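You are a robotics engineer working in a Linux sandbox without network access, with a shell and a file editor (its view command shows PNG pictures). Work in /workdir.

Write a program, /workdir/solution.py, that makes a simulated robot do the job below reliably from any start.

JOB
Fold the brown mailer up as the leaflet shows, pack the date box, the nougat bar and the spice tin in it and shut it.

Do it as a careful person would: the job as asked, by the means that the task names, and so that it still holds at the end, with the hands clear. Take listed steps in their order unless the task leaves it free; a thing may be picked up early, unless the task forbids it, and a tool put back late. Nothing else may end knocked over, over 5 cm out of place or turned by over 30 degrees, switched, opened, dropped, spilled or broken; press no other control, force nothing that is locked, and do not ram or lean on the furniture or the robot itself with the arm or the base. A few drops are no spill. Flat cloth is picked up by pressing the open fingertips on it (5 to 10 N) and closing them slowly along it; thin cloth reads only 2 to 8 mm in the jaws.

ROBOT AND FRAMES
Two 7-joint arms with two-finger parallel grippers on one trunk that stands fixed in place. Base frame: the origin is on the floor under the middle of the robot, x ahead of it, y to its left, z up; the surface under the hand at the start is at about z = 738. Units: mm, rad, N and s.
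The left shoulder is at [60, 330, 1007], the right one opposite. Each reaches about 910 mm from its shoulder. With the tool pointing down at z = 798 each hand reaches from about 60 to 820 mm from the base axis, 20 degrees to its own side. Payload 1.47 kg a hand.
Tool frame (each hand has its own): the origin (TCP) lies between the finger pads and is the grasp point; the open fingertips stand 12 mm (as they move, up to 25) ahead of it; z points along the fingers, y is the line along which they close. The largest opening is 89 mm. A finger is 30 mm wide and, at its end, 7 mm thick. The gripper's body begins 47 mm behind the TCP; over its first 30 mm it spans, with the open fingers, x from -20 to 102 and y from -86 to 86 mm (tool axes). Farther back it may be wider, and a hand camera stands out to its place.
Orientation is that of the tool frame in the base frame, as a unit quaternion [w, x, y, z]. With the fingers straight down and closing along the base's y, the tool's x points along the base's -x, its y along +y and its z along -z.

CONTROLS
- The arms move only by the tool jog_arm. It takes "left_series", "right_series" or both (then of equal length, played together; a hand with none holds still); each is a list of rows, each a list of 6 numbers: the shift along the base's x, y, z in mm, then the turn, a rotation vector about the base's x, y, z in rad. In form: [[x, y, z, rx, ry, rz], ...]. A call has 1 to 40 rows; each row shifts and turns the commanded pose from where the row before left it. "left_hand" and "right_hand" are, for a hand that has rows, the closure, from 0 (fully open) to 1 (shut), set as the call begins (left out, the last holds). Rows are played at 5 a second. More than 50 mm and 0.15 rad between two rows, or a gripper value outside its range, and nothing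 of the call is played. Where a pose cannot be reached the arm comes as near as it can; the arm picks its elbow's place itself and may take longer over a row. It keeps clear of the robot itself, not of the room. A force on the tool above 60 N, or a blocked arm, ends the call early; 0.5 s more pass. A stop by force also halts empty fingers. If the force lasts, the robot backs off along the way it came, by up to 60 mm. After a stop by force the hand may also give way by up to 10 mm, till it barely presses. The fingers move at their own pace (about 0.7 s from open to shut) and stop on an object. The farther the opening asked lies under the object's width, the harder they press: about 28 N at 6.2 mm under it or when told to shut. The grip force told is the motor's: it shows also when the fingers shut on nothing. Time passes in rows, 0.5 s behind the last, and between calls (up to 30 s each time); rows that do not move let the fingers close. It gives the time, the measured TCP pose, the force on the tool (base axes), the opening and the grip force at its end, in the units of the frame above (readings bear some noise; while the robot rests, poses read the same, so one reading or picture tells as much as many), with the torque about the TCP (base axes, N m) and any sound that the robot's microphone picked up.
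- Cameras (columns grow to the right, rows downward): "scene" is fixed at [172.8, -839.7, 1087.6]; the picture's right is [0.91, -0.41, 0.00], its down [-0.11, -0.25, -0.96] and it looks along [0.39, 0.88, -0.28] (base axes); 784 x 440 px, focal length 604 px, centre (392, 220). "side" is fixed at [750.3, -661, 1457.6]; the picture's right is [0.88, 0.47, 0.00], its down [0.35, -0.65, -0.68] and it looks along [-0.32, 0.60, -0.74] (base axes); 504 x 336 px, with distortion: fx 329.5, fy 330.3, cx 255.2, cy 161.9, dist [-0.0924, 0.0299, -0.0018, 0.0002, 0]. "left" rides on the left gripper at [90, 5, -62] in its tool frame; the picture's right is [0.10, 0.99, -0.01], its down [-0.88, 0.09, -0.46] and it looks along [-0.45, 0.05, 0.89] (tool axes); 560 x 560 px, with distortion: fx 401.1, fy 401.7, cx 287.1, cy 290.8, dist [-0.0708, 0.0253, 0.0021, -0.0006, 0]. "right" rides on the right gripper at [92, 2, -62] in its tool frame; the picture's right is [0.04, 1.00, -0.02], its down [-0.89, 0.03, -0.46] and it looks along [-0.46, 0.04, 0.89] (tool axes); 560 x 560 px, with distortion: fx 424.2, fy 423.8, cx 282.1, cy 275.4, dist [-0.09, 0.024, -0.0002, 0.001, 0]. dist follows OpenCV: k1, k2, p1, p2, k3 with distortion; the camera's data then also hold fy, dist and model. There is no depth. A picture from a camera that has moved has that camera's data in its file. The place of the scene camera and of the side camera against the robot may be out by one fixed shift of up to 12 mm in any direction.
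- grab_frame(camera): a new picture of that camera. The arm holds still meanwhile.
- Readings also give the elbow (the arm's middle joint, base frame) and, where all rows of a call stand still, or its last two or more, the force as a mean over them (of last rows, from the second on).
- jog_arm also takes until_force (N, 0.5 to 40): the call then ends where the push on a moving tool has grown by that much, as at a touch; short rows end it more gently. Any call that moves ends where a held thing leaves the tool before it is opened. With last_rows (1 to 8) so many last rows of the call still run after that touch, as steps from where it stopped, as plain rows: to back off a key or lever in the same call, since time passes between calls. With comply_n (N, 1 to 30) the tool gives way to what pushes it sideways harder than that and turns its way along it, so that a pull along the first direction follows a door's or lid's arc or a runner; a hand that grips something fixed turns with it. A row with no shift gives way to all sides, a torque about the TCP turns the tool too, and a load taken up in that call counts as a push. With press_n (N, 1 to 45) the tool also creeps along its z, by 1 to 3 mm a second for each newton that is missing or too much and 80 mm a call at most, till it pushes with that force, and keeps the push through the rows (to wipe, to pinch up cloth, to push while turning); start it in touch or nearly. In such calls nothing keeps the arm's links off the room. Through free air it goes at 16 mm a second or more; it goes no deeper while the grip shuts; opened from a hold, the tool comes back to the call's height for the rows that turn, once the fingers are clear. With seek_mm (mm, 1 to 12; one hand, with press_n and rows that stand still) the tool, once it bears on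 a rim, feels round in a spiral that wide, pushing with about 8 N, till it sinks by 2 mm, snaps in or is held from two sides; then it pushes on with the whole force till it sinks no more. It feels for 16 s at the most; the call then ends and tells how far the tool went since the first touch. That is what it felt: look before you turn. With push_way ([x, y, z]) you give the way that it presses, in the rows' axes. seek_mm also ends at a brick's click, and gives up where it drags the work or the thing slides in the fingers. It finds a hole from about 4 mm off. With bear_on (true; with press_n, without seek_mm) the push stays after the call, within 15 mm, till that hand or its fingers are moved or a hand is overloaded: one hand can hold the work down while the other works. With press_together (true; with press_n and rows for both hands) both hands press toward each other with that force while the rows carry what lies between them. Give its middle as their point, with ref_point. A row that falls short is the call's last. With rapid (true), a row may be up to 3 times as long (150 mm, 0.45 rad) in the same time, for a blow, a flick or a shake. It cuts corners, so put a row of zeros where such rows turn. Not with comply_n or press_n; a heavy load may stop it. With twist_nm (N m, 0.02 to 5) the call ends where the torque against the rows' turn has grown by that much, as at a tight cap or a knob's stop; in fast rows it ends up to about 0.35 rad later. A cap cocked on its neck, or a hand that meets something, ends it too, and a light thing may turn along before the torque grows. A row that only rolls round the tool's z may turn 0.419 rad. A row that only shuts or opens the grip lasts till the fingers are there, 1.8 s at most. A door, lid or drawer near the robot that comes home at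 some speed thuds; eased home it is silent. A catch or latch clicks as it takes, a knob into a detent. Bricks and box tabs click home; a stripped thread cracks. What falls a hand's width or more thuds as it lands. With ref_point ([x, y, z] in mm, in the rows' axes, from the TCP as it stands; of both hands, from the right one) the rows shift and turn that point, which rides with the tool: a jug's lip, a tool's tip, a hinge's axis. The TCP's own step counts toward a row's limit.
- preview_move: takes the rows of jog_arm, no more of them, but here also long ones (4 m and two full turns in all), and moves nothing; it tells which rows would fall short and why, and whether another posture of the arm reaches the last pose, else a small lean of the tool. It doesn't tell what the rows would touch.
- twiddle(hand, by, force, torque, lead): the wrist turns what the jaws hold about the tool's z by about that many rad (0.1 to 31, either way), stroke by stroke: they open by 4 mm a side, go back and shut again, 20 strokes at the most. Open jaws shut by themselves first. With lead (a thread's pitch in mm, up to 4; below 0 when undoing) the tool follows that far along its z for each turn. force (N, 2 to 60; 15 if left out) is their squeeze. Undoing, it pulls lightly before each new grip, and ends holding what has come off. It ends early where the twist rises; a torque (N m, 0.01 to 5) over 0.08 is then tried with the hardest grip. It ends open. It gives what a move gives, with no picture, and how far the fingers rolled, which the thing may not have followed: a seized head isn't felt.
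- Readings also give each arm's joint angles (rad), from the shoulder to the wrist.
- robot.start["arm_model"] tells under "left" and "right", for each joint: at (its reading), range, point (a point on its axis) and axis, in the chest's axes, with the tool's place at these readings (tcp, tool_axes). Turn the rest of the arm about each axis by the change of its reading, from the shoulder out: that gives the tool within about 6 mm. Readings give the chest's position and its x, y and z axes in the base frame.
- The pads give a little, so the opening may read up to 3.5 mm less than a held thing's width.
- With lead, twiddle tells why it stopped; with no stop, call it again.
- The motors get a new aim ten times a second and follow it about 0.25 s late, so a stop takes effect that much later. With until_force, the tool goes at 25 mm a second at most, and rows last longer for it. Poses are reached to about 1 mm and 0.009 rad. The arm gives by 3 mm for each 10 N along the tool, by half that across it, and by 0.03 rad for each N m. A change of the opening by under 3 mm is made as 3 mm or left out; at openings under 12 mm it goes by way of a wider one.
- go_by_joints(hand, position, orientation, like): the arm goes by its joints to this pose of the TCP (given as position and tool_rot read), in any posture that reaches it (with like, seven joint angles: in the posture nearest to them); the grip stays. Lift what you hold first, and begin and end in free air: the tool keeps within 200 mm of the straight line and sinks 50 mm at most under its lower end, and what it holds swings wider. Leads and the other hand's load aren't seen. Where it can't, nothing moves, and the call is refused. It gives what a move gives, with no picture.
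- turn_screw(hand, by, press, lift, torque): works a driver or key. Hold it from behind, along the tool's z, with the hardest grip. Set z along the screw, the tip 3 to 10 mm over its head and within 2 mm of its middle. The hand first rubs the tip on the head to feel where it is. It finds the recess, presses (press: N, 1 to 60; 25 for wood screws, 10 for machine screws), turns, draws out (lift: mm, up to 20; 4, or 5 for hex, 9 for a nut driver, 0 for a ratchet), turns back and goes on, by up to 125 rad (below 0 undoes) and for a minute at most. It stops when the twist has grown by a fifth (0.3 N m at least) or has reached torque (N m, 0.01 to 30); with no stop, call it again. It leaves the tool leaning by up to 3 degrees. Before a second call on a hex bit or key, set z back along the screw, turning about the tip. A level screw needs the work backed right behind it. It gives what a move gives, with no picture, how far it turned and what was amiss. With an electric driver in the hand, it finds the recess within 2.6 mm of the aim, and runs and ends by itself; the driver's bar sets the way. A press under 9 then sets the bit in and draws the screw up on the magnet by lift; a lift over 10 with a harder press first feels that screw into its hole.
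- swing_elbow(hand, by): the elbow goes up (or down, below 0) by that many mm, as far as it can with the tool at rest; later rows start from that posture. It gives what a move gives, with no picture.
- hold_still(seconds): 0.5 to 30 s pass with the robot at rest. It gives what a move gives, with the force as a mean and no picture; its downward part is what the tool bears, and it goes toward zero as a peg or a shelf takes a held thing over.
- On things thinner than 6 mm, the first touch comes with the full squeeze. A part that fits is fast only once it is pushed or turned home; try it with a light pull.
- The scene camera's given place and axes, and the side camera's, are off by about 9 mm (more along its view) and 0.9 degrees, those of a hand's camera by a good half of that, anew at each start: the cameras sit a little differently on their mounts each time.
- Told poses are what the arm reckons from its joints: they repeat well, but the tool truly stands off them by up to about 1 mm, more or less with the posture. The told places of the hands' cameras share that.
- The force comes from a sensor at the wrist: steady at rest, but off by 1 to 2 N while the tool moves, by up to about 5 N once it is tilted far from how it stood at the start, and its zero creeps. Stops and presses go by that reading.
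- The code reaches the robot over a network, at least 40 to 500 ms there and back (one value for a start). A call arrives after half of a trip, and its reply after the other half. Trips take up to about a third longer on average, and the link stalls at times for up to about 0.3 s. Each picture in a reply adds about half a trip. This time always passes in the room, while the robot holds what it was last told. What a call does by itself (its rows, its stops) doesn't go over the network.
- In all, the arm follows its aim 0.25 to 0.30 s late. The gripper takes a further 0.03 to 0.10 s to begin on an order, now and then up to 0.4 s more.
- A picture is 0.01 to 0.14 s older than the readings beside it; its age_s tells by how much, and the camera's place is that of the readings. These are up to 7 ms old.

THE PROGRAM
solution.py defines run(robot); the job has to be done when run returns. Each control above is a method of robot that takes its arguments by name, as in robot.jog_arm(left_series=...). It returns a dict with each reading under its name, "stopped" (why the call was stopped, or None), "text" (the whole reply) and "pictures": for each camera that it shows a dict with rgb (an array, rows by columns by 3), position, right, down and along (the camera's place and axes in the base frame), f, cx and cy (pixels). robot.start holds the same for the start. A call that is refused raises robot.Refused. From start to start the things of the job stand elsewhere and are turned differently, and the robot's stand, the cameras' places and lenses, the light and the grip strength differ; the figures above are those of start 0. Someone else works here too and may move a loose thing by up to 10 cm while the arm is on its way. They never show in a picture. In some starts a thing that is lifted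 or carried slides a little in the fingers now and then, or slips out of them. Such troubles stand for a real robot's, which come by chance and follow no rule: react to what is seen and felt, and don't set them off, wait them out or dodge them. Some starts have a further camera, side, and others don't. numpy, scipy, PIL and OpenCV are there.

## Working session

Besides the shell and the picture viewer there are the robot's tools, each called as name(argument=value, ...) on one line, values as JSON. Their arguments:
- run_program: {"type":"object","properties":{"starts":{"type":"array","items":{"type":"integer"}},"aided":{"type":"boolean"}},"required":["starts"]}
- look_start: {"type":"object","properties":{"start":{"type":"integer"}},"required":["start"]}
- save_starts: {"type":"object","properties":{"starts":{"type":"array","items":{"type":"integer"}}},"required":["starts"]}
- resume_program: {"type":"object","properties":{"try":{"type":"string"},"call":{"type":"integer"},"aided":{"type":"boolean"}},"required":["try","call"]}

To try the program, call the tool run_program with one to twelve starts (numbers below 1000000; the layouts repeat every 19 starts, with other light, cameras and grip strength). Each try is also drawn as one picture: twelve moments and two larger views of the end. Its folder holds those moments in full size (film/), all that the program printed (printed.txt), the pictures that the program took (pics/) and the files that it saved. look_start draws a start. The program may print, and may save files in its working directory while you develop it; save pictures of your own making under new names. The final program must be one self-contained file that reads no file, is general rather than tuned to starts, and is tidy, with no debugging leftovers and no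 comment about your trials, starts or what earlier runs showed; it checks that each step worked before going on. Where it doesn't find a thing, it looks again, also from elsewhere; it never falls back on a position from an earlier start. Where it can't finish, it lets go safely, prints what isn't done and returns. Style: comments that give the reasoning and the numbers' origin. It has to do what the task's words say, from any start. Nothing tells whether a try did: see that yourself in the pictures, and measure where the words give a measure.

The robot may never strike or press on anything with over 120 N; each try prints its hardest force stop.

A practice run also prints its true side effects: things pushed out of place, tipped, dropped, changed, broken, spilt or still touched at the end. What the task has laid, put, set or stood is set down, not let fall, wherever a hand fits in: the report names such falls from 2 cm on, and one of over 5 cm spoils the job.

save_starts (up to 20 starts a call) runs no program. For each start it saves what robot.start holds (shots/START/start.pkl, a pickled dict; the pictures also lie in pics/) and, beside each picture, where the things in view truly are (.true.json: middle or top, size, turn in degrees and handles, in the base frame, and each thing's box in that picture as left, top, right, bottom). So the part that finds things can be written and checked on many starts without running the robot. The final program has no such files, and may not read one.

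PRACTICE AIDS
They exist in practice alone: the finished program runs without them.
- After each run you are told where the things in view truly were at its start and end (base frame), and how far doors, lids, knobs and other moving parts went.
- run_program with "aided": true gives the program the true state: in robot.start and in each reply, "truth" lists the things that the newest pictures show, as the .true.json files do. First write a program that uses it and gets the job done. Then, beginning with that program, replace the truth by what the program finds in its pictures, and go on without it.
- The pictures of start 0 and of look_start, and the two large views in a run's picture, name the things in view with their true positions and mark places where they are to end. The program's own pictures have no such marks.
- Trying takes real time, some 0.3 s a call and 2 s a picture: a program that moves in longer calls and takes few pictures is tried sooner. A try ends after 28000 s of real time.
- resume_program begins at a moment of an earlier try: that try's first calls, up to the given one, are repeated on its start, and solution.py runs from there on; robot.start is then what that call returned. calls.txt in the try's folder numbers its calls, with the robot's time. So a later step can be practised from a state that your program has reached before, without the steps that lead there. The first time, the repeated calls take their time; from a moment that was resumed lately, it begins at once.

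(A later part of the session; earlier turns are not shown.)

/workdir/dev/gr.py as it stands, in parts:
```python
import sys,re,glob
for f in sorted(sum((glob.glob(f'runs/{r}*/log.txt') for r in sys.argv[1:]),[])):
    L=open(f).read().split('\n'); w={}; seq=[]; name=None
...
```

```bash
cd /workdir && cat src/f_fold.py
```

```text
# ---------------------------------------------------------------------------------------------
# Front wall, back wall and ears

# A motion that bends a crease, the angle that this leaves, and the least angle that will do.
Bend = namedtuple("Bend", "crease motion usual least")


def fold(bench, hand, hold, *bends):
    """While the other hand holds the mailer, make those of the bends that are still wanting."""
    bench.look(hand, view=AFAR)
    place = bench.mailer.origin.copy()
    hold(bench, OTHER[hand])
    for crease, motion, usual, least in bends:
        # A crease's angle shows best to a camera that looks along it.
        view = BESIDE if PANELS[crease].axis[0] else ABOVE
        angle = bench.look(hand, crease, view)
        if np.linalg.norm(bench.mailer.origin - place) > 15:
            raise Setback("the mailer has moved")
        if angle / least < 1 or not bench.tries:
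            motion(bench, hand)
            bench.mailer.folds[crease] = usual
            bench.rest(hand)
            if bench.look(hand, crease, view) / least < 1:
                raise Setback(f"the {crease} crease isn't bent far enough")
    bench.let_go()


def hold_down(bench, hand, x=185.0, y=0.0, turn=90.0, lean=22.0):
    """Pin the blank with the open fingertips. The hand leans outward to leave the middle free."""
    bench.go(hand, [bench.at(hand, x, y, z, turn, (lean, 0), FULL, (HALF_FINGER, 0, 0))
                    for z in (100, 30, 18, 7)], FULL)
    bench.hands.bear_down(hand, 33)


def level_beside(bench, hand, down):
    """Lower a hand to the pose down. Gives the height at which its fingertips are sure to meet
    the card's edge: just into the table, or lower where the card overhangs the table."""
    if bench.go(hand, down, speed=15, until_force=3):
        return bench.where(hand)[2] - 0.8
    return -6.0


def pry_front(bench, hand):
    """No finger fits under flat card. But a pad that is pushed hard against the card's edge takes
    the edge up with it by friction, and the crease keeps enough of that bend for a finger."""
    def finger(y, z):
        return bench.at(hand, -18, y, z, 90, point=(0, -PAD, 0))

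    bench.go(hand, [finger(-125, z) for z in (120, 30, 8)], 0)
    low = level_beside(bench, hand, finger(-124, -5))
    # Both arms together yield by about 1 mm for each newton, and the edge needs over 10 N.
    # The pushing arm also yields upward, by a quarter as much, and would ride over the edge.
    into = 14 + (0, 2, -2, 1)[bench.tries]
    arc = [finger(into - WALL_Y - WALL * c, low - c * into / 4 + 54 * s)
           for c, s in map(cos_sin, range(0, 61, 5))]
    bench.go(hand, [*np.linspace(finger(-119, low), arc[0], 5), *arc, arc[-1],
                    finger(-105, 42), finger(-122, 40), finger(-125, 90)])


def pry_lid(bench, hand):
    """The lid is taken at the tuck flap's side edge, where no crease can buckle under the push."""
    def finger(x, angle, low, radius=186):
        c, s = cos_sin(angle)
        return bench.at(hand, x, WALL_Y + radius * c, low + radius * s, 90,
                        point=(-HALF_FINGER, 0, 0))

    bench.go(hand, [bench.at(hand, 150, 60, 100, 90)] + [finger(84, 0, z, 184) for z in (60, 8)], 0)
    low = level_beside(bench, hand, finger(84, 0, -6, 184))
    # The holding hand yields by twisting, so that 13 mm into the edge are a push of only 7 N.
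    into = 75 - 13 - 2 * bench.tries
    bench.go(hand, [finger(82, 0, low, 184), finger(into, 0, low)], speed=15)
    bench.go(hand, [finger(into, angle, low) for angle in (*range(2, 54, 3), 53, 44, 34, 25)]
             + [finger(90, 22, low), finger(130, 30, low)])


def lift_front(bench):
    """The holding hand stands as near to the line of the push as there is room."""
    bench.rest(*HANDS)
    fold(bench, "right", partial(hold_down, x=64), Bend("front", pry_front, 29, 20))


def lift_lid(bench):
    """The holding hand stands close to the back crease, so that the push twists it least."""
    fold(bench, "right", partial(hold_down, x=-10, y=17, turn=0, lean=0),
         Bend("back", pry_lid, 12, 7))


def sweep_front(bench, hand):
    """The finger's smooth narrow side pushes; the camera is turned away from the leaflet."""
    def finger(y, z):
        return bench.at(hand, -30, y, z, -180, point=(HALF_FINGER, 0, 0))

    def behind(angle):
        c, s = cos_sin(angle)
        return finger(-WALL_Y - (WALL if angle < 90 else 42) * c - 1.5 * s, 1.5 + 42 * s - 1.5 * c)

    bench.go(hand, [finger(-122, 130), finger(-122, 40), finger(-122, 10)], 0)
    bench.go(hand, [behind(angle) for angle in np.linspace(20, 131, 15)])
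    bench.hands.wait(15)
    bench.go(hand, [behind(angle) for angle in range(115, 54, -15)] + [finger(-110, 130)])


def sweep_back(bench, hand):
    """The finger goes under the tuck flap's edge, raises the lid and slides down to the wall."""
    def finger(y, z, lean=0.0, depth=0.0):
        return bench.at(hand, -30, y, z, 0, (0, lean), point=(HALF_FINGER, 0, -depth))

    def behind(angle):
        c, s = cos_sin(angle)
        radius = np.interp(angle, [50, 70, 90, 120], [219, 200, 195, 48])
        return finger(WALL_Y + radius * c + 1.5 * s, 1.5 + radius * s - 1.5 * c,
                      np.interp(angle, [15, 35, 55, 105, 130], [28, 38, 55, 55, 45]),
                      np.interp(angle, [50, 70], [20, 0]))

    bench.go(hand, [bench.at(hand, 200, 60, 200), bench.at(hand, 170, 295, 130),
                    finger(300, 90, 20), finger(295, 36, 20, 20), finger(278, 36, 26, 20)], 0)
    bench.go(hand, [behind(angle) for angle in np.linspace(10, 130, 25)])
    bench.hands.wait(15)
    bench.go(hand, [behind(angle) for angle in range(125, 59, -5)]
             + [bench.at(hand, 190, 160, 170, 0, (0, 20)), bench.at(hand, 220, 0, 200)])


def fold_walls(bench):
    """Bent to 130 degrees and held, a wall stays at about 74. Any farther, and its flat ears
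    would strike the side flaps."""
    fold(bench, "right", hold_down,
         Bend("front", sweep_front, 74, 62), Bend("back", sweep_back, 74, 62))


def sweep_ear(bench, hand, end):
    """Swing the front (end -1) or back (1) ear in to 150 degrees, from where it returns to 90.
    Behind the back ear the hand leans outward and then forward, to pass the lid's wing."""
    def finger(x, inward, z, angle=0):
        lean = np.interp(angle, [25, 80], [47, 0]), np.interp(angle, [40, 120], [0, -10])
        return bench.at(hand, x, end * (WALL_Y - inward), z,
                        end * np.interp(angle, [30, 90, 130, 150], [0, 50, 50, 30]),
                        lean if end > 0 else (0, 0))

    def behind(angle, radius):
        c, s = cos_sin(angle)
        off = HALF_FINGER + CARD / 2
        return finger(EAR_X + radius * c + off * s, radius * s - off * c,
                      np.interp(angle, [120, 150], [21, 13]), angle)

    bench.go(hand, [finger(175, -56, 80), finger(165, -56, 21), finger(129, -56, 21)], 0)
    bench.go(hand, [behind(angle, np.interp(angle, [0, 90, 150], [43, 46, 40]))
                    for angle in range(-5, 156, 10)])
    bench.hands.wait(8)
    bench.go(hand, [behind(angle, 36) for angle in range(135, 59, -15)] + [finger(170, 0, 30)])


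def fold_ears(bench, hand):
    fold(bench, hand, hold_down,
         Bend(f"{hand} front ear", partial(sweep_ear, end=-1), 90, 55),
         Bend(f"{hand} back ear", partial(sweep_ear, end=1), 90, 55))


# ---------------------------------------------------------------------------------------------
# Side walls

# A side wall's top fits between the front and the back wall only while these stand at under 91
# degrees, and over their ears only from about 84 on. Pressing the mailer down adds a degree.
NEARLY_UPRIGHT = 86.0


def astride(bench, hand, x, z, opening, y=-4.0, lean=(0.0, 0.0)):
    """A pose with one finger inside a side wall and one outside."""
    return bench.at(hand, x, y, z, 0, lean, opening)


def take_as_folded(bench, hand, outer, top, inner):
    bench.mailer.folds.update({f"{hand} outer": outer, f"{hand} top": top, f"{hand} inner": inner})


def draw_ears(bench, hand, y, narrowest):
    """While the walls lean outward, their ears point upward. Two fingertips that close on the
    ears' sloping edges, and sink along with them, draw both walls upright."""
    def fingers(opening, above=0):
        return bench.at(hand, EAR_X, y, 40 + 0.32 * opening + above, 90, opening=opening)

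    bench.go(hand, [bench.at(hand, 170, -20, 130, 90), fingers(56, 42), fingers(56, 22)], 56)
    for opening in np.linspace(56, narrowest, 3):
        bench.go(hand, fingers(opening), opening, speed=30)
    bench.mailer.folds.update({name: 90 for name in PANELS if name.endswith("ear")})


def pinch(bench, hand, what):
    if bench.hands.grip(hand, 0) < CARD / 2:
        raise Setback(f"the fingers missed the {what}")


def pinch_ears(bench, hand, z=4.6):
    """The tips of both ears meet in the middle of the side, so one pinch keeps both walls up."""
    fingers = partial(astride, bench, hand, EAR_X, y=0, lean=(0, -4))
    bench.go(hand, [astride(bench, hand, 170, 130, 40, -15), fingers(110, 40, y=-8),
                    fingers(30, 40)], 40)
    bench.go(hand, [fingers(30, 16)] * 2 + [fingers(z, 16)], 16, speed=60)
    pinch(bench, hand, "ears")
    bench.mailer.folds.update(front=NEARLY_UPRIGHT, back=NEARLY_UPRIGHT)


def hold_upright(bench, hand):
    """The other hand draws the walls upright for this one to hold, and sees how they stand. Each
    mm that it is off the middle tilts them by 1.7 degrees, and each mm of its opening by 0.45."""
    other = OTHER[hand]
    y, narrowest = 0.0, 30.0
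    for attempt in range(4):
        if attempt:
            bench.free(hand)
            bench.mailer.folds.update(front=74, back=74)
        bench.look(other, "back")
        if bench.mailer.folds[f"{other} inner"]:
            # A side flap that has sprung out again covers the far ears. The near ones, pinched
            # 10 mm higher and pressed down, turn the walls by the 12 degrees that are missing.
            pinch_ears(bench, hand, 14.5)
            bench.go(hand, raised(bench.hands.aim[hand], -10), speed=20)
            bench.hands.bear_down(hand, 15)
            return
        draw_ears(bench, other, y, narrowest)
        pinch_ears(bench, hand)
        bench.hands.lift(other, 80)
        bench.look(other)
        front, back = (bench.mailer.folds[wall] - NEARLY_UPRIGHT for wall in ("front", "back"))
        if max(abs(front), abs(back)) < 2.5:
            return
        y = np.clip(y + (front - back) / 2 / 1.7, -3, 3)
        narrowest = np.clip(narrowest + (front + back) / 2 / 0.45, 16, 42)


def pinch_wall(bench, hand):
    bench.look(hand)
    bench.go(hand, [astride(bench, hand, x, z, 30, y) for x, y, z in
                    ((150, -25, 150), (EAR_X, -8, 90), (EAR_X, -4, 72), (EAR_X, -4, 9))], 30)
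    pinch(bench, hand, "side wall")


def flap_finger(bench, hand, x, z, lean, level=0.0):
    """Shut fingers against a side flap: the narrow side of the tips while they lie nearly level
    under it (level 1), the inner finger's back once it stands (level 0)."""
    return bench.at(hand, x, -8, z, -90 * level, (lean, 0),
                    point=(HALF_FINGER * level, PAD * (1 - level), 0))


def under_flap(bench, hand, angle):
    c, s = cos_sin(angle)
    return flap_finger(bench, hand, SIDE_X + 104 * c, 104 * s, np.interp(angle, [50, 90], [55, 30]),
                       np.interp(angle, [50, 90], [1, 0]))


def raise_outer_wall(bench, hand):
    """The other hand, which holds the far side, tips the mailer by 9 degrees. That lifts the
    flap's end by 45 mm, so that the fingers get under it."""
    holder = OTHER[hand]
    level = bench.hands.aim[holder]
    outward = (bench.at(holder, 1, 0, 0) - bench.at(holder, 0, 0, 0))[:2]
    bench.go(hand, [bench.at(hand, 230, -8, 140, 0, (20, 0)), flap_finger(bench, hand, 232, 60, 55, 1),
                    flap_finger(bench, hand, 228, 29, 55, 1)], 0)
    if bench.mailer.folds[f"{hand} outer"] < 22:
        bench.go(holder, level + np.r_[outward, 1, 0, 9 * outward, 0, 0, 0])
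    bench.go(hand, under_flap(bench, hand, 16))
    bench.hands.move({hand: under_flap(bench, hand, 30), holder: level})
    bench.hands.bear_down(holder, 15)
    bench.go(hand, [under_flap(bench, hand, angle) for angle in range(40, 91, 10)])


def roll_inner_wall(bench, hand):
    """Raise the side flap, roll it over the ears and push it down into the box, which takes about
    4 N. A flap that has sprung out again is curled already, and is gathered from outside."""
    def over(angle):
        c, s = cos_sin(angle)
        radius = np.interp(angle, [100, 170], [45, 38])
        return flap_finger(bench, hand, 88 + radius * c, RIM + radius * s,
                           np.interp(angle, [100, 160], [30, 0]))

    fingers = partial(astride, bench, hand)
    if bench.mailer.folds[f"{hand} inner"]:
        bench.look(hand)
        bench.go(hand, [fingers(x, z, FULL, -8, (lean, 0)) for x, z, lean in
                        ((150, 140, 35), (125, 58, 35), (70, 66, 35), (51, 58, 10))], FULL)
        for opening in (66, 44):
            bench.go(hand, fingers(95 - opening / 2, 56, opening, -8, (10, 0)), opening)
    else:
        bench.look(hand, f"{hand} outer")
        raise_outer_wall(bench, hand)
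        bench.go(hand, [over(angle) for angle in range(100, 176, 15)])
        bench.go(hand, fingers(84, 63, 60, -8), 60, speed=75)
        if bench.go(hand, fingers(83, 39, 60, -8), until_force=11):
            raise Setback("the inner wall is jammed")
    for inner, opening, z in ((50, 44, 36), (58, 36, 20), (61, 33, 8)):
        bench.go(hand, fingers(inner + opening / 2, z, opening), opening, speed=40)


def lock_inner_wall(bench, hand):
    """Pinch the inner wall against the ears. Then the hand tilts until its palm lies on the wall's
    top, and presses the tabs into their slots while the slack jaws keep the wall from springing
    out."""
    fingers = partial(astride, bench, hand, opening=13)
    tilted = partial(fingers, EAR_X + 0.5, lean=(0, -35))
    for _ in range(3):
        bench.go(hand, [fingers(x, 8) for x in (80, 83, 85, 86, EAR_X, EAR_X)], 0)
        if bench.hands.opening(hand) < 2.5 * CARD:
            raise Setback("the side flap didn't come up")
        # Three layers of card are 10 mm thick. While the tabs drag on the bottom the jaws stay
        # wider than that, and rocking the hand frees them.
        for _ in range(3):
            if bench.hands.opening(hand) >= 11:
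                bench.go(hand, [fingers(EAR_X, 9, lean=(6, 0))] * 2 + [fingers(EAR_X, 8)])
        bench.hands.grip(hand, 13)
        tilt = [fingers(EAR_X, 22), tilted(28, y=15), tilted(28, y=34)]
        bench.go(hand, tilt, speed=60)
        bench.go(hand, tilted(0, y=34), speed=10, until_force=25)
        bench.go(hand, tilt[::-1], speed=60)
        if bench.hands.clicks[hand] >= 2:
            take_as_folded(bench, hand, 90, 90, 90)
            bench.mailer.folds.update(front=89, back=89)
            return
        bench.go(hand, fingers(EAR_X, 8))
    take_as_folded(bench, hand, 50, 47, 64)   # as it springs out when the hand leaves it
    raise Setback("the side wall's tabs didn't click home")


def start_side_wall(bench, hand):
    """The leaflet has both outer walls up before an inner wall is rolled in."""
    hold_upright(bench, OTHER[hand])
    bench.look(hand, f"{hand} outer")
    raise_outer_wall(bench, hand)
    bench.go(hand, [under_flap(bench, hand, angle) for angle in range(80, 29, -10)]
             + [flap_finger(bench, hand, 230, 70, 55, 1), bench.resting(hand)])
    bench.free(OTHER[hand])
    bench.mailer.folds.update({f"{hand} outer": 29, "front": 74, "back": 74})
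    if bench.look(OTHER[hand], f"{hand} outer") < 15:
        raise Setback("the side flap didn't come up")


def fold_side_wall(bench, hand, hold):
    hold(bench, OTHER[hand])
    roll_inner_wall(bench, hand)
    lock_inner_wall(bench, hand)
    bench.let_go()


# ---------------------------------------------------------------------------------------------
# The lid's flaps

# The tuck flap passes the front wall when it is bent by over 104 degrees. The less it is ever bent
# beyond that, the harder it springs against the wall afterwards, and the better it holds the lid.
TUCKED = 115.0


def hold_front(bench, hand):
    """Hold the box down by its front wall, where the hand is clear of the lid's flaps."""
    bench.go(hand, [bench.at(hand, 170, -70, 130, 60)]
             + [bench.at(hand, x, -WALL_Y, z, 90, (28, 0)) for x, z in ((55, 85), (46, 33))], 30)
    pinch(bench, hand, "front wall")
    bench.hands.bear_down(hand, 20)


def on_tuck(bench, hand, lid, tuck, away=0.0):
    """The pose that pinches the tuck flap from the side, with these angles of the two creases."""
    flap = rotation((lid + tuck, 0, 0))
    crease = np.array([0, WALL_Y, HINGE_Z]) + rotation((lid, 0, 0)) @ (0, 0, LID)
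    turn, lean = turn_and_lean(flap @ tool_frame(pose(0, 0, 0, 180, (62, 0)))[1], 220)
    return bench.at(hand, *(crease + flap @ (42 + away, 0, 29 + away / 2)), turn - 270, lean)


def pinch_tuck(bench, hand):
    fingers = partial(on_tuck, bench, hand, bench.mailer.folds["lid"], bench.mailer.folds["tuck"])
    bench.go(hand, [bench.at(hand, 210, 0, 200, -40, (30, 0)), fingers(85), fingers(55), fingers(0)],
             36)
    pinch(bench, hand, "tuck flap")


def bend_tuck(bench, hand):
    """The tuck flap is pinched and turned, and keeps about half of that bend."""
    fingers = partial(on_tuck, bench, hand)
    pinch_tuck(bench, hand)
    bench.go(hand, [fingers(-tuck / 10, tuck)
                    for tuck in np.linspace(bench.mailer.folds["tuck"], TUCKED, 11)])
    bench.go(hand, [fingers(*folds) for folds in np.linspace((-TUCKED / 10, TUCKED), (0, 60), 6)])
    bench.hands.grip(hand, 20)
    bench.go(hand, fingers(0, 60, 100))


def bend_wing(bench, hand):
    """A level hand sweeps the wing forward and in. Then one finger reaches behind the lid and the
    jaws squeeze the wing against it to 150 degrees, from where it returns to 90."""
    def finger(out, forward, opening=0.0):
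        return bench.at(hand, WING_X + out, WALL_Y - forward, 135, -90, (80, 0), opening,
                        (HALF_FINGER, -opening / 2, 0))

    def behind(angle, radius):
        # At first the wing's edge bears on the thick part of the finger, later on its tip.
        c, s = cos_sin(angle)
        thick = np.interp(angle, [30, 50], [1, 0])
        return finger(radius * c + 1.5 * s - 8.5 * thick,
                      radius * s - 1.5 * c - np.interp(angle, [80, 100], [PAD, -PAD]) - PAD * thick
                      + np.interp(angle, [0, 20, 90], [0, 7, 0]))

    bench.go(hand, [bench.at(hand, 230, -50, 140, 0, (20, 0)), finger(110, 0), finger(70, -28),
                    finger(30, -28)], 0)
    bench.go(hand, [behind(angle, np.interp(angle, [30, 50, 80, 100], [40, 36, 40, 30]))
                    for angle in range(0, 136, 15)], speed=40)
    bench.go(hand, [behind(110, 32), finger(30, 36)], speed=60)
    bench.go(hand, [finger(30, 36, 56)] * 2, 56)
    bench.go(hand, [finger(10, 36, 56), finger(-12, 35, 56), finger(-30, 27, 56)], speed=40)
    gap = CARD + 30 * np.tan(np.radians(180 - 156))
    bench.go(hand, [finger(-30, 27, 36)] * 2, 36)
    bench.go(hand, [finger(-30, gap - CARD / 2, gap)] * 2, gap)
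    bench.hands.wait(8)
    bench.go(hand, [finger(-30, 26, 36)] * 2, 36)
    bench.go(hand, [finger(-15, 30, 36), finger(10, 30, 36)], speed=50)
    bench.go(hand, finger(80, 30, 36))


def lean_lid(bench, hand):
    """The lid has to lean back by some 35 degrees for a hand with the date box to get past it."""
    fingers = partial(on_tuck, bench, hand)
    pinch_tuck(bench, hand)
    bench.go(hand, [fingers(lid, 65) for lid in np.linspace(bench.mailer.folds["lid"], -70, 8)])
    bench.hands.wait(5)
    bench.go(hand, [fingers(-55, 65), fingers(-40, 60)])
    bench.hands.grip(hand, 20)
    bench.go(hand, fingers(-40, 60, 100))


def fold_left_flaps(bench):
    fold(bench, "left", hold_front,
         Bend("tuck", bend_tuck, 58, 46), Bend("left wing", bend_wing, 90, 65))


def fold_right_flaps(bench):
    fold(bench, "right", hold_front,
         Bend("right wing", bend_wing, 90, 65), Bend("lid", lean_lid, -39, -30))
```

```bash
cd /workdir && cat src/c_hands.py src/d_bench.py
```

```text
# ---------------------------------------------------------------------------------------------
# Moving

SHOULDER = {"left": np.array([60.0, 330, 1007]), "right": np.array([60.0, -330, 1007])}
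FULL = 88.7          # the largest opening
HALF_FINGER = 15.0   # half a finger's width
PAD = 6.5            # a fingertip's thickness; from 8 mm behind the tip on it is twice that
OUT_OF_REACH = "a pose is out of reach"


def tip_reach(opening):
    """How far the fingertips stand ahead of the TCP. The fingers swing on 55 mm links, which
    gives 12 mm when they are open and 24.4 mm when they are shut."""
    return np.sqrt(55.0 ** 2 - (opening / 2 - 9) ** 2) - 29.9


def pose(x, y, z, turn=0.0, lean=(0.0, 0.0), opening=0.0, point=(0.0, 0.0, 0.0)):
    """A hand's pose as nine numbers that can be blended.

    x, y, z is where a point of the fingers is; point gives that point in the tool's axes, from
    the middle between the fingertips at this opening. The fingers point down with the camera
    toward the bearing turn; then the wrist is leaned toward +x and +y by lean."""
    return np.array([x, y, z, turn, *lean, point[0], point[1], point[2] + tip_reach(opening)])


def tool_frame(p):
    axes = rotation((-p[5], p[4], 0)) @ rotation((0, 0, p[3])) @ np.diag([1.0, -1, -1])
    return p[:3] - axes @ p[6:], axes


def turn_and_lean(axes, near):
    """The reverse of tool_frame; of the turns that are 360 apart, the one nearest to near."""
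    up = -axes[:, 2]
    level = np.hypot(up[0], up[1])
    lean = np.degrees(np.arctan2(level, up[2])) * up[:2] / max(level, 1e-9)
    camera = rotation((lean[1], -lean[0], 0)) @ axes[:, 0]
    return nearest(np.degrees(np.arctan2(camera[1], camera[0])), near), lean


def raised(p, by):
    return p + by * np.eye(9)[2]


def bearing(hand, place):
    """From the shoulder to a place. With the camera turned this way the wrist is mid-range."""
    return np.degrees(np.arctan2(place[1] - SHOULDER[hand][1], place[0] - SHOULDER[hand][0]))


def stretch(hand, p):
    """From the shoulder to the wrist joint, which the arm model has 247 mm behind the TCP and
    76 mm beside the tool's axis. The straight arm spans 644 mm."""
    tcp, axes = tool_frame(p)
    x, y, z = (SHOULDER[hand] - tcp) @ axes
    return np.hypot(np.hypot(x, y) - 76, z + 247)


class Hands:
    """Both arms, moved along paths of poses in the base frame."""

    def __init__(self, robot):
        self.robot = robot
        self.reading = robot.start
        self.clicks = dict.fromkeys(HANDS, 0)   # heard while that hand moved
        # jog_arm takes steps from the commanded pose, so that pose is tracked here.
        self.aim = {hand: pose(0, 0, 0) for hand in HANDS}
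        for hand in HANDS:
            self.resync(hand)

    def force(self, hand):
        return np.array(self.reading[f"{hand}_wrist_force"], float)

    def opening(self, hand):
        return self.reading[f"{hand}_gripper_width"]

    def squeeze(self, hand):
        return self.reading[f"{hand}_finger_force"]

    def measured(self, hand):
        """The measured pose, for the same point of the fingers as the last aim."""
        w, x, y, z = self.reading[f"{hand}_tool_rot"]
        axes = Rotation.from_quat([x, y, z, w]).as_matrix()
        tcp = np.array(self.reading[f"{hand}_position"], float)
        # The last joint tells how far the wrist is wound, which the orientation alone doesn't.
        wound = SIDE[hand] * np.degrees(self.reading[f"{hand}_joint angles"][6])
        turn, lean = turn_and_lean(axes, bearing(hand, tcp) + wound)
        point = self.aim[hand][6:]
        return np.r_[tcp + axes @ point, turn, lean, point]

    def resync(self, hand):
        self.aim[hand] = self.measured(hand)

    def go_by_joints(self, hand, p, like):
        tcp, axes = tool_frame(p)
        x, y, z, w = Rotation.from_matrix(axes).as_quat().tolist()
        self.reading = self.robot.go_by_joints(hand=hand, position=tcp.tolist(),
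                                               orientation=[w, x, y, z], like=like)
        self.resync(hand)

    def move(self, paths, openings=None, speed=150, **options):
        """Take each hand through its poses, at speed (mm/s) at most. True if a touch ended it."""
        track = {hand: [self.aim[hand]] for hand in paths}
        for goals in zip(*(np.atleast_2d(path) for path in paths.values())):
            # Rows are played at 5 a second and may turn by 8.6 degrees.
            legs = [(poses[-1], goal) for poses, goal in zip(track.values(), goals)]
            rows = max(max(np.linalg.norm(tool_frame(b)[0] - tool_frame(a)[0]) / (speed / 5),
                           (abs(b[3] - a[3]) + np.linalg.norm(b[4:6] - a[4:6])) / 8.2, 1)
                       for a, b in legs)
            for poses, (a, b) in zip(track.values(), legs):
                poses += list(np.linspace(a, b, int(np.ceil(rows)) + 1)[1:])
        for hand, opening in (openings or {}).items():
            options[f"{hand}_hand"] = float(np.clip(1 - opening / FULL, 0, 1))
        ahead = {hand: poses[1:] for hand, poses in track.items()}
        stops = 0
        while any(ahead.values()):
            part = {hand: poses[:40] for hand, poses in ahead.items()}
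            stopped = self.play(part, options)
            done = 40
            if stopped:
                if "as was asked" in stopped:
                    return True
                misses = sum(np.linalg.norm((np.array(poses) - self.aim[hand])[:, :6], axis=1)
                             for hand, poses in part.items())
                done = int(misses.argmin())
                stops += 1
                # A path goes on past a pose that was nearly reached. It also goes on when a
                # "held thing" is lost, as that is told too when card slides off a finger that
                # only pushed it; whoever carries something checks the grip.
                nearly = stopped == OUT_OF_REACH and self.shortfall() < 8
                if stops > 8 or not (nearly or "held thing left" in stopped):
                    raise Setback(stopped)
                done += nearly
            ahead = {hand: poses[done:] for hand, poses in ahead.items()}
        return False

    def play(self, part, options):
        """One call of jog_arm, a row for each pose. Gives why it ended early, or None."""
        series = {}
        for hand, poses in part.items():
            frames = [tool_frame(p) for p in [self.aim[hand]] + poses]
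            series[f"{hand}_series"] = [
                np.r_[tcp - last_tcp, Rotation.from_matrix(axes @ last_axes.T).as_rotvec()].tolist()
                for (last_tcp, last_axes), (tcp, axes) in zip(frames, frames[1:])]
        self.reading = self.robot.jog_arm(**series, **options)
        stopped = self.reading["stopped"]
        if "out of reach" in self.reading["text"]:
            stopped = OUT_OF_REACH
        for hand, poses in part.items():
            self.clicks[hand] += self.reading["text"].count("click")
            self.aim[hand] = poses[-1]
            if stopped:
                self.resync(hand)
        return stopped

    def shortfall(self):
        told = re.findall(r"short by ([\d.]+) mm", self.reading["text"])
        return max(map(float, told), default=np.inf)

    def grip(self, hand, opening):
        self.move({hand: [self.aim[hand]] * 2}, {hand: opening})
        return self.opening(hand)

    def give(self, hand):
        """The way in which an arm yields to a push from below: for each mm upward, 0.55 mm away
        from its shoulder if the hand points down, and less if it lies level."""
        slant = np.interp(tool_frame(self.aim[hand])[1][2, 2], [-0.8, 0], [0.55, 0.1])
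        return np.r_[np.multiply(slant, cos_sin(bearing(hand, self.aim[hand]))), 1]

    def bear_down(self, hand, force):
        """Press down, and keep pressing until this hand is moved again. The press goes straight
        against the arm's give, which would otherwise drag the work along."""
        way = -self.give(hand) / np.linalg.norm(self.give(hand))
        self.move({hand: [self.aim[hand]] * 5}, press_n=float(-force * way[2]),
                  push_way=way.tolist(), bear_on=True)

    def ease_off(self, hand, opening):
        """End a press the way it came. The arm has yielded by about 1 mm for each 2 N."""
        self.resync(hand)
        back = self.give(hand) * max(self.force(hand)[2], 0) / 2
        self.move({hand: [self.aim[hand] + np.r_[back, np.zeros(6)]] * 2}, {hand: opening})

    def lift(self, hand, by, way=(0, 0, 1)):
        """A press has shifted the commanded pose, so that is read anew in free air."""
        self.move({hand: [self.aim[hand] + by * np.r_[way, np.zeros(6)]] * 2})
        self.resync(hand)

    def wait(self, seconds):
        self.reading = self.robot.hold_still(seconds=seconds)



# ---------------------------------------------------------------------------------------------
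# The work place

# Both hands reach all round the mailer when its bottom lies here with the lid toward the robot.
SPOT = np.array([520.0, 0.0, 0.0])
SPOT_YAW = 90.0

# Places and turns, in the mailer's frame, from which a hand looks at it.
ABOVE = (40, 0, 245, 0)
BESIDE = (150, 0, 245, 90)
AFAR = (210, 0, 245, 90)


class Bench:
    """What is known of the mailer and the goods, and moves in the mailer's frame."""

    def __init__(self, robot):
        self.robot = robot
        self.hands = Hands(robot)
        self.mailer = Mailer(SPOT + (0, 0, 738), SPOT_YAW)   # only the middle of the first search
        self.mounts = {hand: np.zeros(6) for hand in HANDS}
        self.goods = dict.fromkeys(GOODS)   # those still to be packed, and where they were seen
        self.packed = {}                    # y in the mailer's frame of those that are in it
        self.overview = []
        self.tries = 0                      # how often the present step has failed

    @property
    def table(self):
        return self.mailer.origin[2]

    def at(self, hand, x, y, z, turn=0.0, lean=(0.0, 0.0), opening=0.0, point=(0.0, 0.0, 0.0)):
        """A pose in the mailer's frame, mirrored for the right hand, so that +x is always that
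        hand's own side. At turn 0 its camera is toward the front, at 90 outward."""
        side, yaw = SIDE[hand], self.mailer.yaw
        return pose(*self.mailer.to_base((side * x, y, z)), yaw - 90 + side * turn,
                    (rotation((0, 0, yaw)) @ (side * lean[0], lean[1], 0))[:2], opening,
                    (point[0], side * point[1], point[2]))

    def where(self, hand):
        """The measured place of the fingers, mirrored like the poses of at."""
        return self.mailer.from_base(self.hands.measured(hand)[:3]) * (SIDE[hand], 1, 1)

    def go(self, hand, path, opening=None, **options):
        openings = None if opening is None else {hand: opening}
        return self.hands.move({hand: path}, openings, **options)

    def resting(self, hand):
        middle = np.clip(self.mailer.origin[1], -100, 100)
        return pose(SPOT[0] + 30, middle + SIDE[hand] * 230, self.table + 150)

    def rest(self, *hands):
        self.hands.move({hand: self.resting(hand) for hand in hands}, speed=200)

    def picture(self, hand):
        return Picture(self.robot.grab_frame(camera=hand)["pictures"][hand], self.mounts[hand])

    def view(self, poses):
        """Pictures from these poses. Two still rows let the lagging arms come to rest."""
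        self.hands.move({hand: [p] * 3 for hand, p in poses.items()}, dict.fromkeys(poses, FULL),
                        speed=220)
        return [self.picture(hand) for hand in poses]

    def look(self, hand, crease=None, view=BESIDE):
        """Find the mailer anew, if need be from further places. Gives that crease's angle."""
        for shift in ((0, 0, 0, 0), (10, -40, 40, 0), (40, 30, 70, 0)):
            pictures = self.view({hand: self.at(hand, *np.add(view, shift))})
            guesses = [deepcopy(self.mailer) for _ in range(2)]
            search_mailer(guesses[1], pictures, (120, 120), 40)   # in case it was moved
            shares = []
            for guess in guesses:
                if crease:
                    fit_mailer(guess, pictures)
                    scan_crease(guess, *pictures, crease)
                loose = [wall for wall in ("front", "back") if 5 < guess.folds[wall] < 89]
                shares.append(fit_mailer(guess, pictures, loose))
            best = int(shares[1] > shares[0] + 0.1)
            if shares[best] > 0.3:
                self.mailer = guesses[best]
                return self.mailer.folds.get(crease)
        raise Setback("the mailer doesn't show as it should")

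    def survey(self, blank=False):
        """Find the goods, and if asked the flat blank, from high above. Whatever doesn't show
        from the first places is looked for from further ones."""
        self.overview = []
        for places in (((520, 450), (520, 170)), ((350, 380), (640, 330))):
            for x, y in places:
                self.overview += self.view({hand: pose(x, side * y, self.table + 390, side * 90)
                                            for hand, side in SIDE.items()})
            missing = []
            if blank:
                self.mailer = Mailer(SPOT + (0, 0, self.table), SPOT_YAW)
                search_mailer(self.mailer, self.overview, (200, 340), 180)
                if fit_mailer(self.mailer, self.overview, tolerance=8) < 0.3:
                    missing.append("mailer")
            self.goods = {name: find_good(name, self.overview, self.table) for name in self.goods}
            missing += [name for name, good in self.goods.items() if good is None]
            if not missing:
                return
        raise Setback(f"not found: {', '.join(missing)}")

    def bare(self, places):
        """Whether the bare table showed at these places in the last survey."""
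        points = np.insert(places, 2, self.table, axis=-1)
        return np.any([picture.sample(picture.blue, points) > 0.5 for picture in self.overview], 0)

    def free(self, hand):
        """Open a hand and draw it off: upward, or backward if it lies nearly level."""
        self.hands.ease_off(hand, self.hands.opening(hand) + 18)
        back = -tool_frame(self.hands.aim[hand])[1][:, 2]
        self.hands.lift(hand, 90, back if back[2] < 0.75 else (0, 0, 1))

    def let_go(self):
        """Free the hands that are down at the work, and take both aside. The one that presses
        harder goes last, so that the other can't lift the mailer."""
        paths = {}
        for hand in sorted(HANDS, key=lambda hand: self.hands.force(hand)[2]):
            rest = self.resting(hand)
            _, y, z = self.hands.measured(hand)[:3] - rest[:3]
            if z < (80 if SIDE[hand] * y < -30 else -10):
                with suppress(Setback):
                    self.free(hand)
            p = self.hands.aim[hand]
            paths[hand] = [np.r_[p[0], rest[1], max(p[2], rest[2]), p[3:]], rest]
        with suppress(Setback):
            self.hands.move(paths, speed=200)
```

```bash
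cd /workdir && dev/st 066_start38 3 0 200; dev/st 066_start38 3 1 200 | tail -14; echo; dev/st 066_start56 3 0 200; echo;  dev/st 066_start41 3 0 200
```

```text
== 3 lift the front wall's edge (try 0) call 140 t260
 141 lift_front:1149/rest t265 L[230.4 -27.6 164.4]F[0 0 0]w88.8/0 R[-230.9 -29.1 161.5]F[-0 1 1]w88.4/0 
 142 fold:1081/look t268 R[-210.4 -0.4 256.5]F[-0 0 0]w88.4/0.1 
@143 look [520.3 0.8 738.6 90.1]  sh[0.80 0.80] 
 144 hold_down:1101 t274 L[49.8 2.8 15.1]F[-0 0 0]w88.8/0 
 145 hold_down:1103/bear_down t276 L[51.1 7.6 7.9]F[-3 2 27]w89.8/1.1 
 146 fold:1087/look t277 L[51.2 7.8 7.0]F[-4 0 30]w90.4/2.7 R[-150.1 1.4 256.4]F[-0 0 0]w88.4/0.1 
@147 look [520.7 0.2 738.6 90.1]  sh[0.58 0.58 0.58 0.58] 
 148 pry_front:1120 t282 L[51.8 8.2 7.0]F[-4 0 30]w90.4/2.1 R[17.5 -131.4 7.6]F[-1 0 1]w0.0/16 
 149 level_beside:1109 t284 L[51.8 8.1 7.0]F[-4 0 30]w90.4/2.4 R[17.4 -130.0 -0.4]F[-0 0 1]w0.0/16 stopped in row 5 (right hand): touch
 150 pry_front:1127 t289 L[53.9 10.8 5.7]F[-1 4 33]w91.7/3.5 R[18.2 -130.9 89.6]F[-0 0 0]w0.0/16 
 151 fold:1093/rest t292 L[53.9 10.7 5.7]F[-0 4 34]w91.7/2.9 R[-230.3 -28.2 150.4]F[-1 -0 1]w0.0/16 
 152 fold:1094/look t296 L[53.9 10.7 5.7]F[-1 4 33]w91.7/3.4 R[-149.6 -0.0 257.6]F[-0 0 1]w88.8/0 
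@153 look [514.6 1.3 738.6 88.0]  sh[0.47 0.58 0.47 0.58] 
## Setback while trying to lift the front wall's edge: the front crease isn't bent far enough
 154 ease_off:578 t298 L[52.2 3.9 6.4]F[0 2 7]w91.1/3.2 
 155 free:700/lift t300 L[52.5 4.6 71.7]F[-0 -0 0]w88.8/0 stopped in row 3 (left hand): the held thing left the tool
 156 free:700/lift t301 L[48.1 -1.7 111.7]F[-1 -0 -0]w88.8/0 
 157 let_go:715 t306 L[231.7 -27.0 162.4]F[-0 -0 -0]w88.8/0.1 R[-227.6 -44.3 162.2]F[0 1 1]w88.8/0 
 162 hold_down:1103/bear_down t318 L[51.1 4.7 7.0]F[-3 1 26]w90.4/1.6 
 163 fold:1087/look t320 L[51.2 4.8 6.9]F[-5 0 30]w90.4/1.7 R[-149.2 0.4 257.1]F[-1 0 0]w88.8/0 
@164 look [516.5 0.2 738.6 88.3]  sh[0.56 0.56 0.56 0.56] 
 165 pry_front:1120 t324 L[51.7 4.8 6.9]F[-4 0 30]w90.4/1.7 R[18.7 -132.0 8.0]F[-1 0 1]w0.0/12 
 166 level_beside:1109 t326 L[51.7 4.9 6.9]F[-4 0 30]w90.4/1.7 R[19.0 -130.4 -0.1]F[-0 0 1]w0.0/12 stopped in row 5 (right hand): touch
 167 pry_front:1127 t332 L[54.0 7.9 5.6]F[-1 3 33]w91.7/3.7 R[17.3 -132.8 88.8]F[-0 0 1]w0.0/12 
 168 fold:1093/rest t336 L[54.1 7.8 5.6]F[-1 3 33]w91.7/3.5 R[-229.6 -41.4 149.1]F[0 0 0]w0.0/12 
 169 fold:1094/look t339 L[54.1 7.8 5.6]F[-1 3 34]w91.7/3.2 R[-149.5 -1.3 256.1]F[-0 0 0]w88.8/0.1 
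@170 look [509.4 1.4 738.6 85.8]  sh[0.47 0.57 0.47 0.57] 
## Setback while trying to lift the front wall's edge: the front crease isn't bent far enough
 171 ease_off:578 t342 L[52.7 0.3 6.3]F[0 2 7]w91.1/3.3 
 172 free:700/lift t343 L[52.7 0.5 71.9]F[-0 -0 -0]w88.8/0 stopped in row 3 (left hand): the held thing left the tool
 173 free:700/lift t345 L[49.5 -5.1 112.1]F[-0 0 -0]w88.8/0 
 174 let_go:715 t350 L[232.1 -24.3 162.6]F[-1 -0 -0]w88.8/0 R[-226.6 -57.6 161.5]F[0 0 0]w88.8/0.1 

== 3 lift the front wall's edge (try 0) call 149 t247
 150 lift_front:1149/rest t251 L[230.7 -29.6 162.0]F[0 -0 0]w88.8/0.2 R[-230.8 -26.2 163.5]F[0 -0 -0]w88.8/0.1 
 151 fold:1081/look t254 R[-211.3 2.7 258.6]F[0 -0 -0]w88.8/0.1 
@152 look [521.5 -1.3 748.6 89.9]  sh[0.84 0.84] 
 153 hold_down:1101 t259 L[50.6 -1.5 13.1]F[1 -0 0]w88.8/0.1 
 154 hold_down:1103/bear_down t260 L[51.6 3.6 6.7]F[-4 1 26]w90.5/2.7 
 155 fold:1087/look t262 L[51.7 3.7 6.6]F[-3 1 32]w90.5/2.6 R[-150.2 3.3 258.3]F[-1 -0 -0]w88.8/0.1 
@156 look [521.6 -1.3 748.6 89.9]  sh[0.61 0.61 0.61 0.61] 
 157 pry_front:1120 t265 L[51.6 3.8 6.6]F[-3 1 32]w90.5/3.1 R[17.2 -128.4 9.2]F[0 -0 0]w0.0/22 
 158 level_beside:1109 t267 L[51.6 3.7 6.6]F[-3 1 32]w90.5/3.3 R[17.5 -127.7 -0.7]F[-0 -0 0]w0.0/22 stopped in row 5 (right hand): touch
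 159 pry_front:1127 t273 L[53.6 6.3 5.4]F[-0 3 33]w91.7/4.9 R[17.7 -131.3 89.9]F[-0 -0 -0]w0.0/22 
 160 fold:1093/rest t276 L[53.6 6.4 5.4]F[-0 3 33]w91.7/5.3 R[-230.9 -28.1 150.4]F[-0 -0 -0]w0.0/23 
 161 fold:1094/look t279 L[53.7 6.4 5.3]F[-0 3 33]w91.7/5.2 R[-149.2 0.6 257.5]F[-0 -0 0]w88.8/0.1 
@162 look [514.7 -0.1 748.6 87.8]  sh[0.48 0.60 0.48 0.60] 
## Setback while trying to lift the front wall's edge: the front crease isn't bent far enough
 163 ease_off:578 t280 L[52.3 -1.7 6.1]F[1 1 8]w90.7/3.5 
 164 free:700/lift t281 L[52.0 -0.2 70.1]F[1 0 -0]w88.8/0.1 stopped in row 3 (left hand): the held thing left the tool
 165 free:700/lift t283 L[48.2 -6.2 111.9]F[0 -0 0]w88.8/0 
 166 let_go:715 t287 L[231.0 -26.8 161.3]F[1 -0 0]w88.8/0.1 R[-228.5 -43.5 161.6]F[0 0 0]w88.8/0.1 

== 3 lift the front wall's edge (try 0) call 202 t288
 203 lift_front:1149/rest t292 L[231.8 -27.9 161.4]F[0 0 0]w88.9/0.1 R[-232.2 -29.2 163.8]F[-0 -0 0]w88.9/0.1 
 204 fold:1081/look t295 R[-212.3 1.9 259.0]F[-0 -0 0]w88.9/0 
@205 look [520.1 -0.3 737.4 89.6]  sh[0.71 0.71] 
 206 hold_down:1101 t300 L[51.9 -0.1 12.7]F[-0 -0 0]w88.9/0 
 207 hold_down:1103/bear_down t302 L[52.7 3.0 7.7]F[-5 -1 28]w89.7/1 
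 208 fold:1087/look t303 L[52.7 3.3 7.5]F[-4 0 30]w89.7/1.8 R[-152.1 2.3 258.9]F[-0 -0 0]w88.9/0 
@209 look [519.8 -0.8 737.4 89.6]  sh[0.52 0.52 0.52 0.52] 
 210 pry_front:1120 t307 L[53.2 3.1 7.4]F[-4 0 30]w89.7/1.8 R[16.2 -128.6 9.7]F[-0 -0 0]w0.0/22 
 211 level_beside:1109 t309 L[53.2 3.2 7.4]F[-4 0 30]w89.7/1.7 R[15.7 -128.0 -0.3]F[-0 0 0]w0.0/22 stopped in row 5 (right hand): touch
 212 pry_front:1127 t314 L[53.8 6.0 7.0]F[-2 4 33]w89.7/1.8 R[17.7 -131.5 90.0]F[-0 -0 0]w0.0/23 
 213 fold:1093/rest t317 L[53.8 5.9 7.0]F[-2 4 33]w89.7/1.6 R[-230.4 -31.2 149.5]F[-1 -0 0]w0.0/22 
 214 fold:1094/look t321 L[53.8 5.8 7.0]F[-2 4 33]w89.7/1.7 R[-149.8 0.3 256.7]F[-1 0 0]w88.9/0.1 
@215 look [516.3 -0.4 737.4 88.5]  sh[0.52 0.51 0.51 0.51] F=27
 216 ease_off:578 t322 L[53.4 0.9 7.8]F[1 2 8]w89.3/1.3 
 217 free:700/lift t324 L[54.6 1.7 93.9]F[-0 0 0]w88.9/0 
 218 let_go:715 t328 L[230.5 -28.1 162.0]F[-0 -0 0]w88.9/0 R[-228.7 -40.2 161.9]F[-1 -0 -0]w88.9/0 
```

```bash
cd /workdir; cat dev/xp.py; ls runs | awk -F_ '{print $1}' | uniq -c | tail -30
```

```text
# ---- experiment helpers
def tr(b,tag='',cams=('scene',),keys=('outer','top','inner','ear','front wall','back wall')):
    b.robot.T={}
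    for c in cams:
        try: b.robot.grab_frame(camera=c)
        except Exception as e: _log('no',c)
    T=b.robot.T; _log('@%d'%b.robot.n,tag,_f(_truepose(T) or [],1),' '.join('%s=%.1f'%(_AB(n),T['brown mailer '+t]['now']) for n,t in _TN.items() if 'brown mailer '+t in T and any(k in t for k in keys)))
def place(b,x,y,z,yaw): b.mailer.origin[:]=x,y,z; b.mailer.yaw=yaw
def only(f): STEPS[:]=[('x',f)]*(_DEV.get('first',0)+1); _DEV['tries']=1
def tl(b,tag):
    b.robot.T={}
    for c in ('scene','right','left'):
        b.robot.grab_frame(camera=c)
    _log('@%d'%b.robot.n,tag,_f(_truepose(b.robot.T) or [],1),' '.join('%s=%.1f/z%.0f'%(_AB(n[13:]),t['now'],t['centre'][2]-b.table) for n,t in sorted(b.robot.T.items()) if 'lid' in n or 'tuck' in n or 'front wall' in n or 'back wall' in n))
      1 037
      1 038
      2 039
      4 040
      1 041
      1 042
      1 043
      1 044
      1 045
      1 046
      1 047
      1 048
      1 049
      1 050
      1 051
      1 052
      1 053
      4 054
      1 055
      3 056
      1 057
      6 058
      1 059
      1 060
      1 061
      8 062
      1 063
      1 064
      1 065
      9 066
```

```bash
cd /workdir && for f in runs/0[3-6]*/log.txt; do awk -v f=$f '/^== 3 /{on=1} /^== 4 /{on=0} on&&/^@/{l[++n]=$0} on&&/Setback/{s++} END{if(n) print f, s+0, substr(l[2],1,45), "->", substr(l[3],1,110)}' $f; done | sed 's/runs\///; s/\/log.txt//; s/look //g; s/sh\[[^]]*\]//' | cut -c1-170
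```

```text
036_start0 2 @144 [516.5 -1.9 738.4 89.3] err[0.3 -0. -> @157 [519.4 -2.8 738.4 89.6] err[0.0 0.0 -0.0]  F=14(11)
036_start18 2 @185 [516.6 -1.9 748.5 88.8] err[0.0 -0. -> @198 [520.3 -2.9 748.5 89.2] err[0.1 -0.3 -0.2]  F=15(12)
037_start18 1  -> 
038_start18 0 @183 [516.8 -5.4 748.5 86.8] err[-0.8 -0 -> @191 [518.4 -6.0 748.5 86.7] err[-0.6 0.2 -0.1]  B=11(11)
039_start17 0 @85 [512.2 3.4 738.9 90.5] err[-1.0 0.8  -> @92 [509.8 4.3 738.9 90.4] err[-0.8 0.7 -0.0]  F=26(26)
039_start3 0 @80 [521.1 -4.9 736.7 85.1] err[-0.5 0.7 -> @87 [519.8 -5.0 736.7 84.5] err[-0.6 0.6 -0.0]  F=29(28)
040_start0 0 @137 [511.0 0.8 738.6 89.7] err[-0.6 0.4 -> @144 [508.3 1.3 738.6 88.7] err[-0.9 0.3 -0.1]  F=27(27)
040_start1 3 @199 [507.1 -2.1 745.7 89.3] err[-1.5 -0 -> @206 [504.8 -1.6 745.7 88.5] err[-1.4 -0.6 -0.3]  
040_start10 0 @131 [506.3 -0.5 741.7 90.7] err[0.5 -0. -> @138 [506.0 -0.5 741.7 90.3] err[0.6 -0.3 -0.1]  F=29(29)
040_start5 0 @121 [509.6 0.0 739.6 89.6] err[-0.2 0.8 -> @128 [506.2 0.6 739.6 88.4] err[-0.0 0.6 -0.4]  F=28(27)
049_start1 3 @139 [506.4 -0.1 741.7 90.7] err[-2.4 1. -> @147 [506.4 -0.1 741.7 90.7] err[-2.4 1.3 1.3]  
050_start1 0 @199 [507.0 -2.2 745.7 89.3] err[-1.6 -0 -> @205 [503.4 -1.8 745.7 88.0] err[-1.4 -1.0 -0.2]  F=26(27)
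054_start4 0 @95 [510.5 -0.1 747.6 90.4] err[-0.3 -0. -> @101 [507.4 0.2 747.6 89.1] err[0.0 -0.2 0.2]  F=27(27)
054_start6 0 @216 [508.0 -0.7 732.1 90.5] err[-0.2 -0 -> @222 [505.3 0.3 732.1 89.8] err[-0.1 -0.5 0.2]  F=26(26)
054_start7 0 @174 [513.0 -0.3 735.2 90.5] err[0.4 -0. -> @180 [511.5 -0.4 735.2 89.7] err[0.9 -0.4 -0.1]  F=29(28)
058_start11 0 @156 [511.1 0.3 738.9 90.8] err[0.3 -0.1 -> @162 [507.7 0.3 738.9 89.8] err[0.1 -0.3 0.2]  F=27(27)
058_start12 0 @165 [509.7 -0.0 744.7 89.7] err[-0.7 0. -> @171 [506.2 0.0 744.7 88.5] err[-0.6 0.4 -0.1]  F=27(27)
058_start14 0 @100 [507.7 0.2 749.8 90.6] err[-1.9 0.2 -> @106 [506.4 -0.4 749.8 89.9] err[-1.4 -0.2 0.5]  F=30(29)
058_start32 0 @129 [506.5 -1.3 743.5 90.6] err[-0.7 0. -> @135 [503.0 -1.2 743.5 89.5] err[-1.2 0.4 0.1]  F=28(27)
058_start8 0 @77 [509.9 0.2 734.2 89.7] err[0.3 0.6 0 -> @83 [507.0 -0.5 734.2 88.9] err[-0.2 -0.1 0.2]  F=26(28)
058_start9 0 @95 [510.1 0.9 743.2 90.6] err[-1.7 0.9  -> @101 [507.0 1.2 743.2 89.3] err[-1.2 1.0 -0.1]  F=27(28)
062_start13 0 @153 [519.1 -1.1 743.4 90.1] err[-0.3 -1 -> @159 [515.6 -0.3 743.4 89.1] err[-0.6 -1.3 0.3]  F=27(27)
062_start15 0 @315 [522.5 -0.6 746.9 89.6] err[0.1 0.2 -> @321 [517.2 -0.5 746.9 88.0] err[-0.2 -0.3 0.2]  F=30(27)
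062_start16 0 @122 [520.7 0.6 737.6 90.1] err[0.5 -1.0 -> @128 [517.7 1.8 737.6 89.5] err[0.3 -1.0 -0.1]  F=26(26)
062_start20 0 @154 [520.2 0.2 745.4 89.9] err[-0.0 0.2 -> @160 [517.2 0.0 745.4 88.8] err[0.0 0.0 0.0]  F=28(27)
062_start21 0 @96 [520.4 1.4 734.9 90.1] err[-0.2 0.4  -> @102 [518.7 2.2 734.9 89.7] err[0.1 0.0 0.1]  F=27(26)
062_start24 0 @174 [520.2 0.6 739.8 90.4] err[-0.2 -0. -> @180 [517.3 0.6 739.8 89.1] err[0.5 -0.4 -0.2]  F=28(27)
062_start29 0 @128 [521.4 0.5 742.5 90.1] err[-0.2 0.5 -> @134 [519.8 1.2 742.5 89.7] err[-0.4 0.4 -0.3]  F=24(26)
062_start36 0 @86 [521.7 -1.1 740.2 89.8] err[-0.1 -0. -> @92 [519.3 -1.4 740.2 88.8] err[0.3 -0.2 0.0]  F=27(27)
066_start38 4 @147 [520.7 0.2 738.6 90.1]    sh[0.47 0.58 0.47 0.58] 
066_start41 0 @209 [519.8 -0.8 737.4 89.6]    sh[0.52 0.51 0.51 0.51] F=27
066_start44 0 @219 [520.5 -0.2 732.2 90.2]    sh[0.50 0.50 0.50 0.50] F=28
066_start46 0 @77 [523.8 0.8 732.3 89.1]    sh[0.64 0.69 0.64 0.69] F=24
066_start47 0 @98 [520.7 -0.1 742.8 90.2]    sh[0.64 0.64 0.64 0.64] F=25
066_start49 0 @166 [519.7 0.0 738.4 89.9]    sh[0.66 0.70 0.66 0.70] F=26
066_start50 0 @158 [519.5 1.6 744.3 89.2]    sh[0.60 0.58 0.60 0.58] F=27
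066_start54 0 @140 [520.7 0.4 737.7 90.0]    sh[0.55 0.54 0.55 0.54] F=30
066_start56 4 @156 [521.6 -1.3 748.6 89.9]    sh[0.48 0.60 0.48 0.60] 
```

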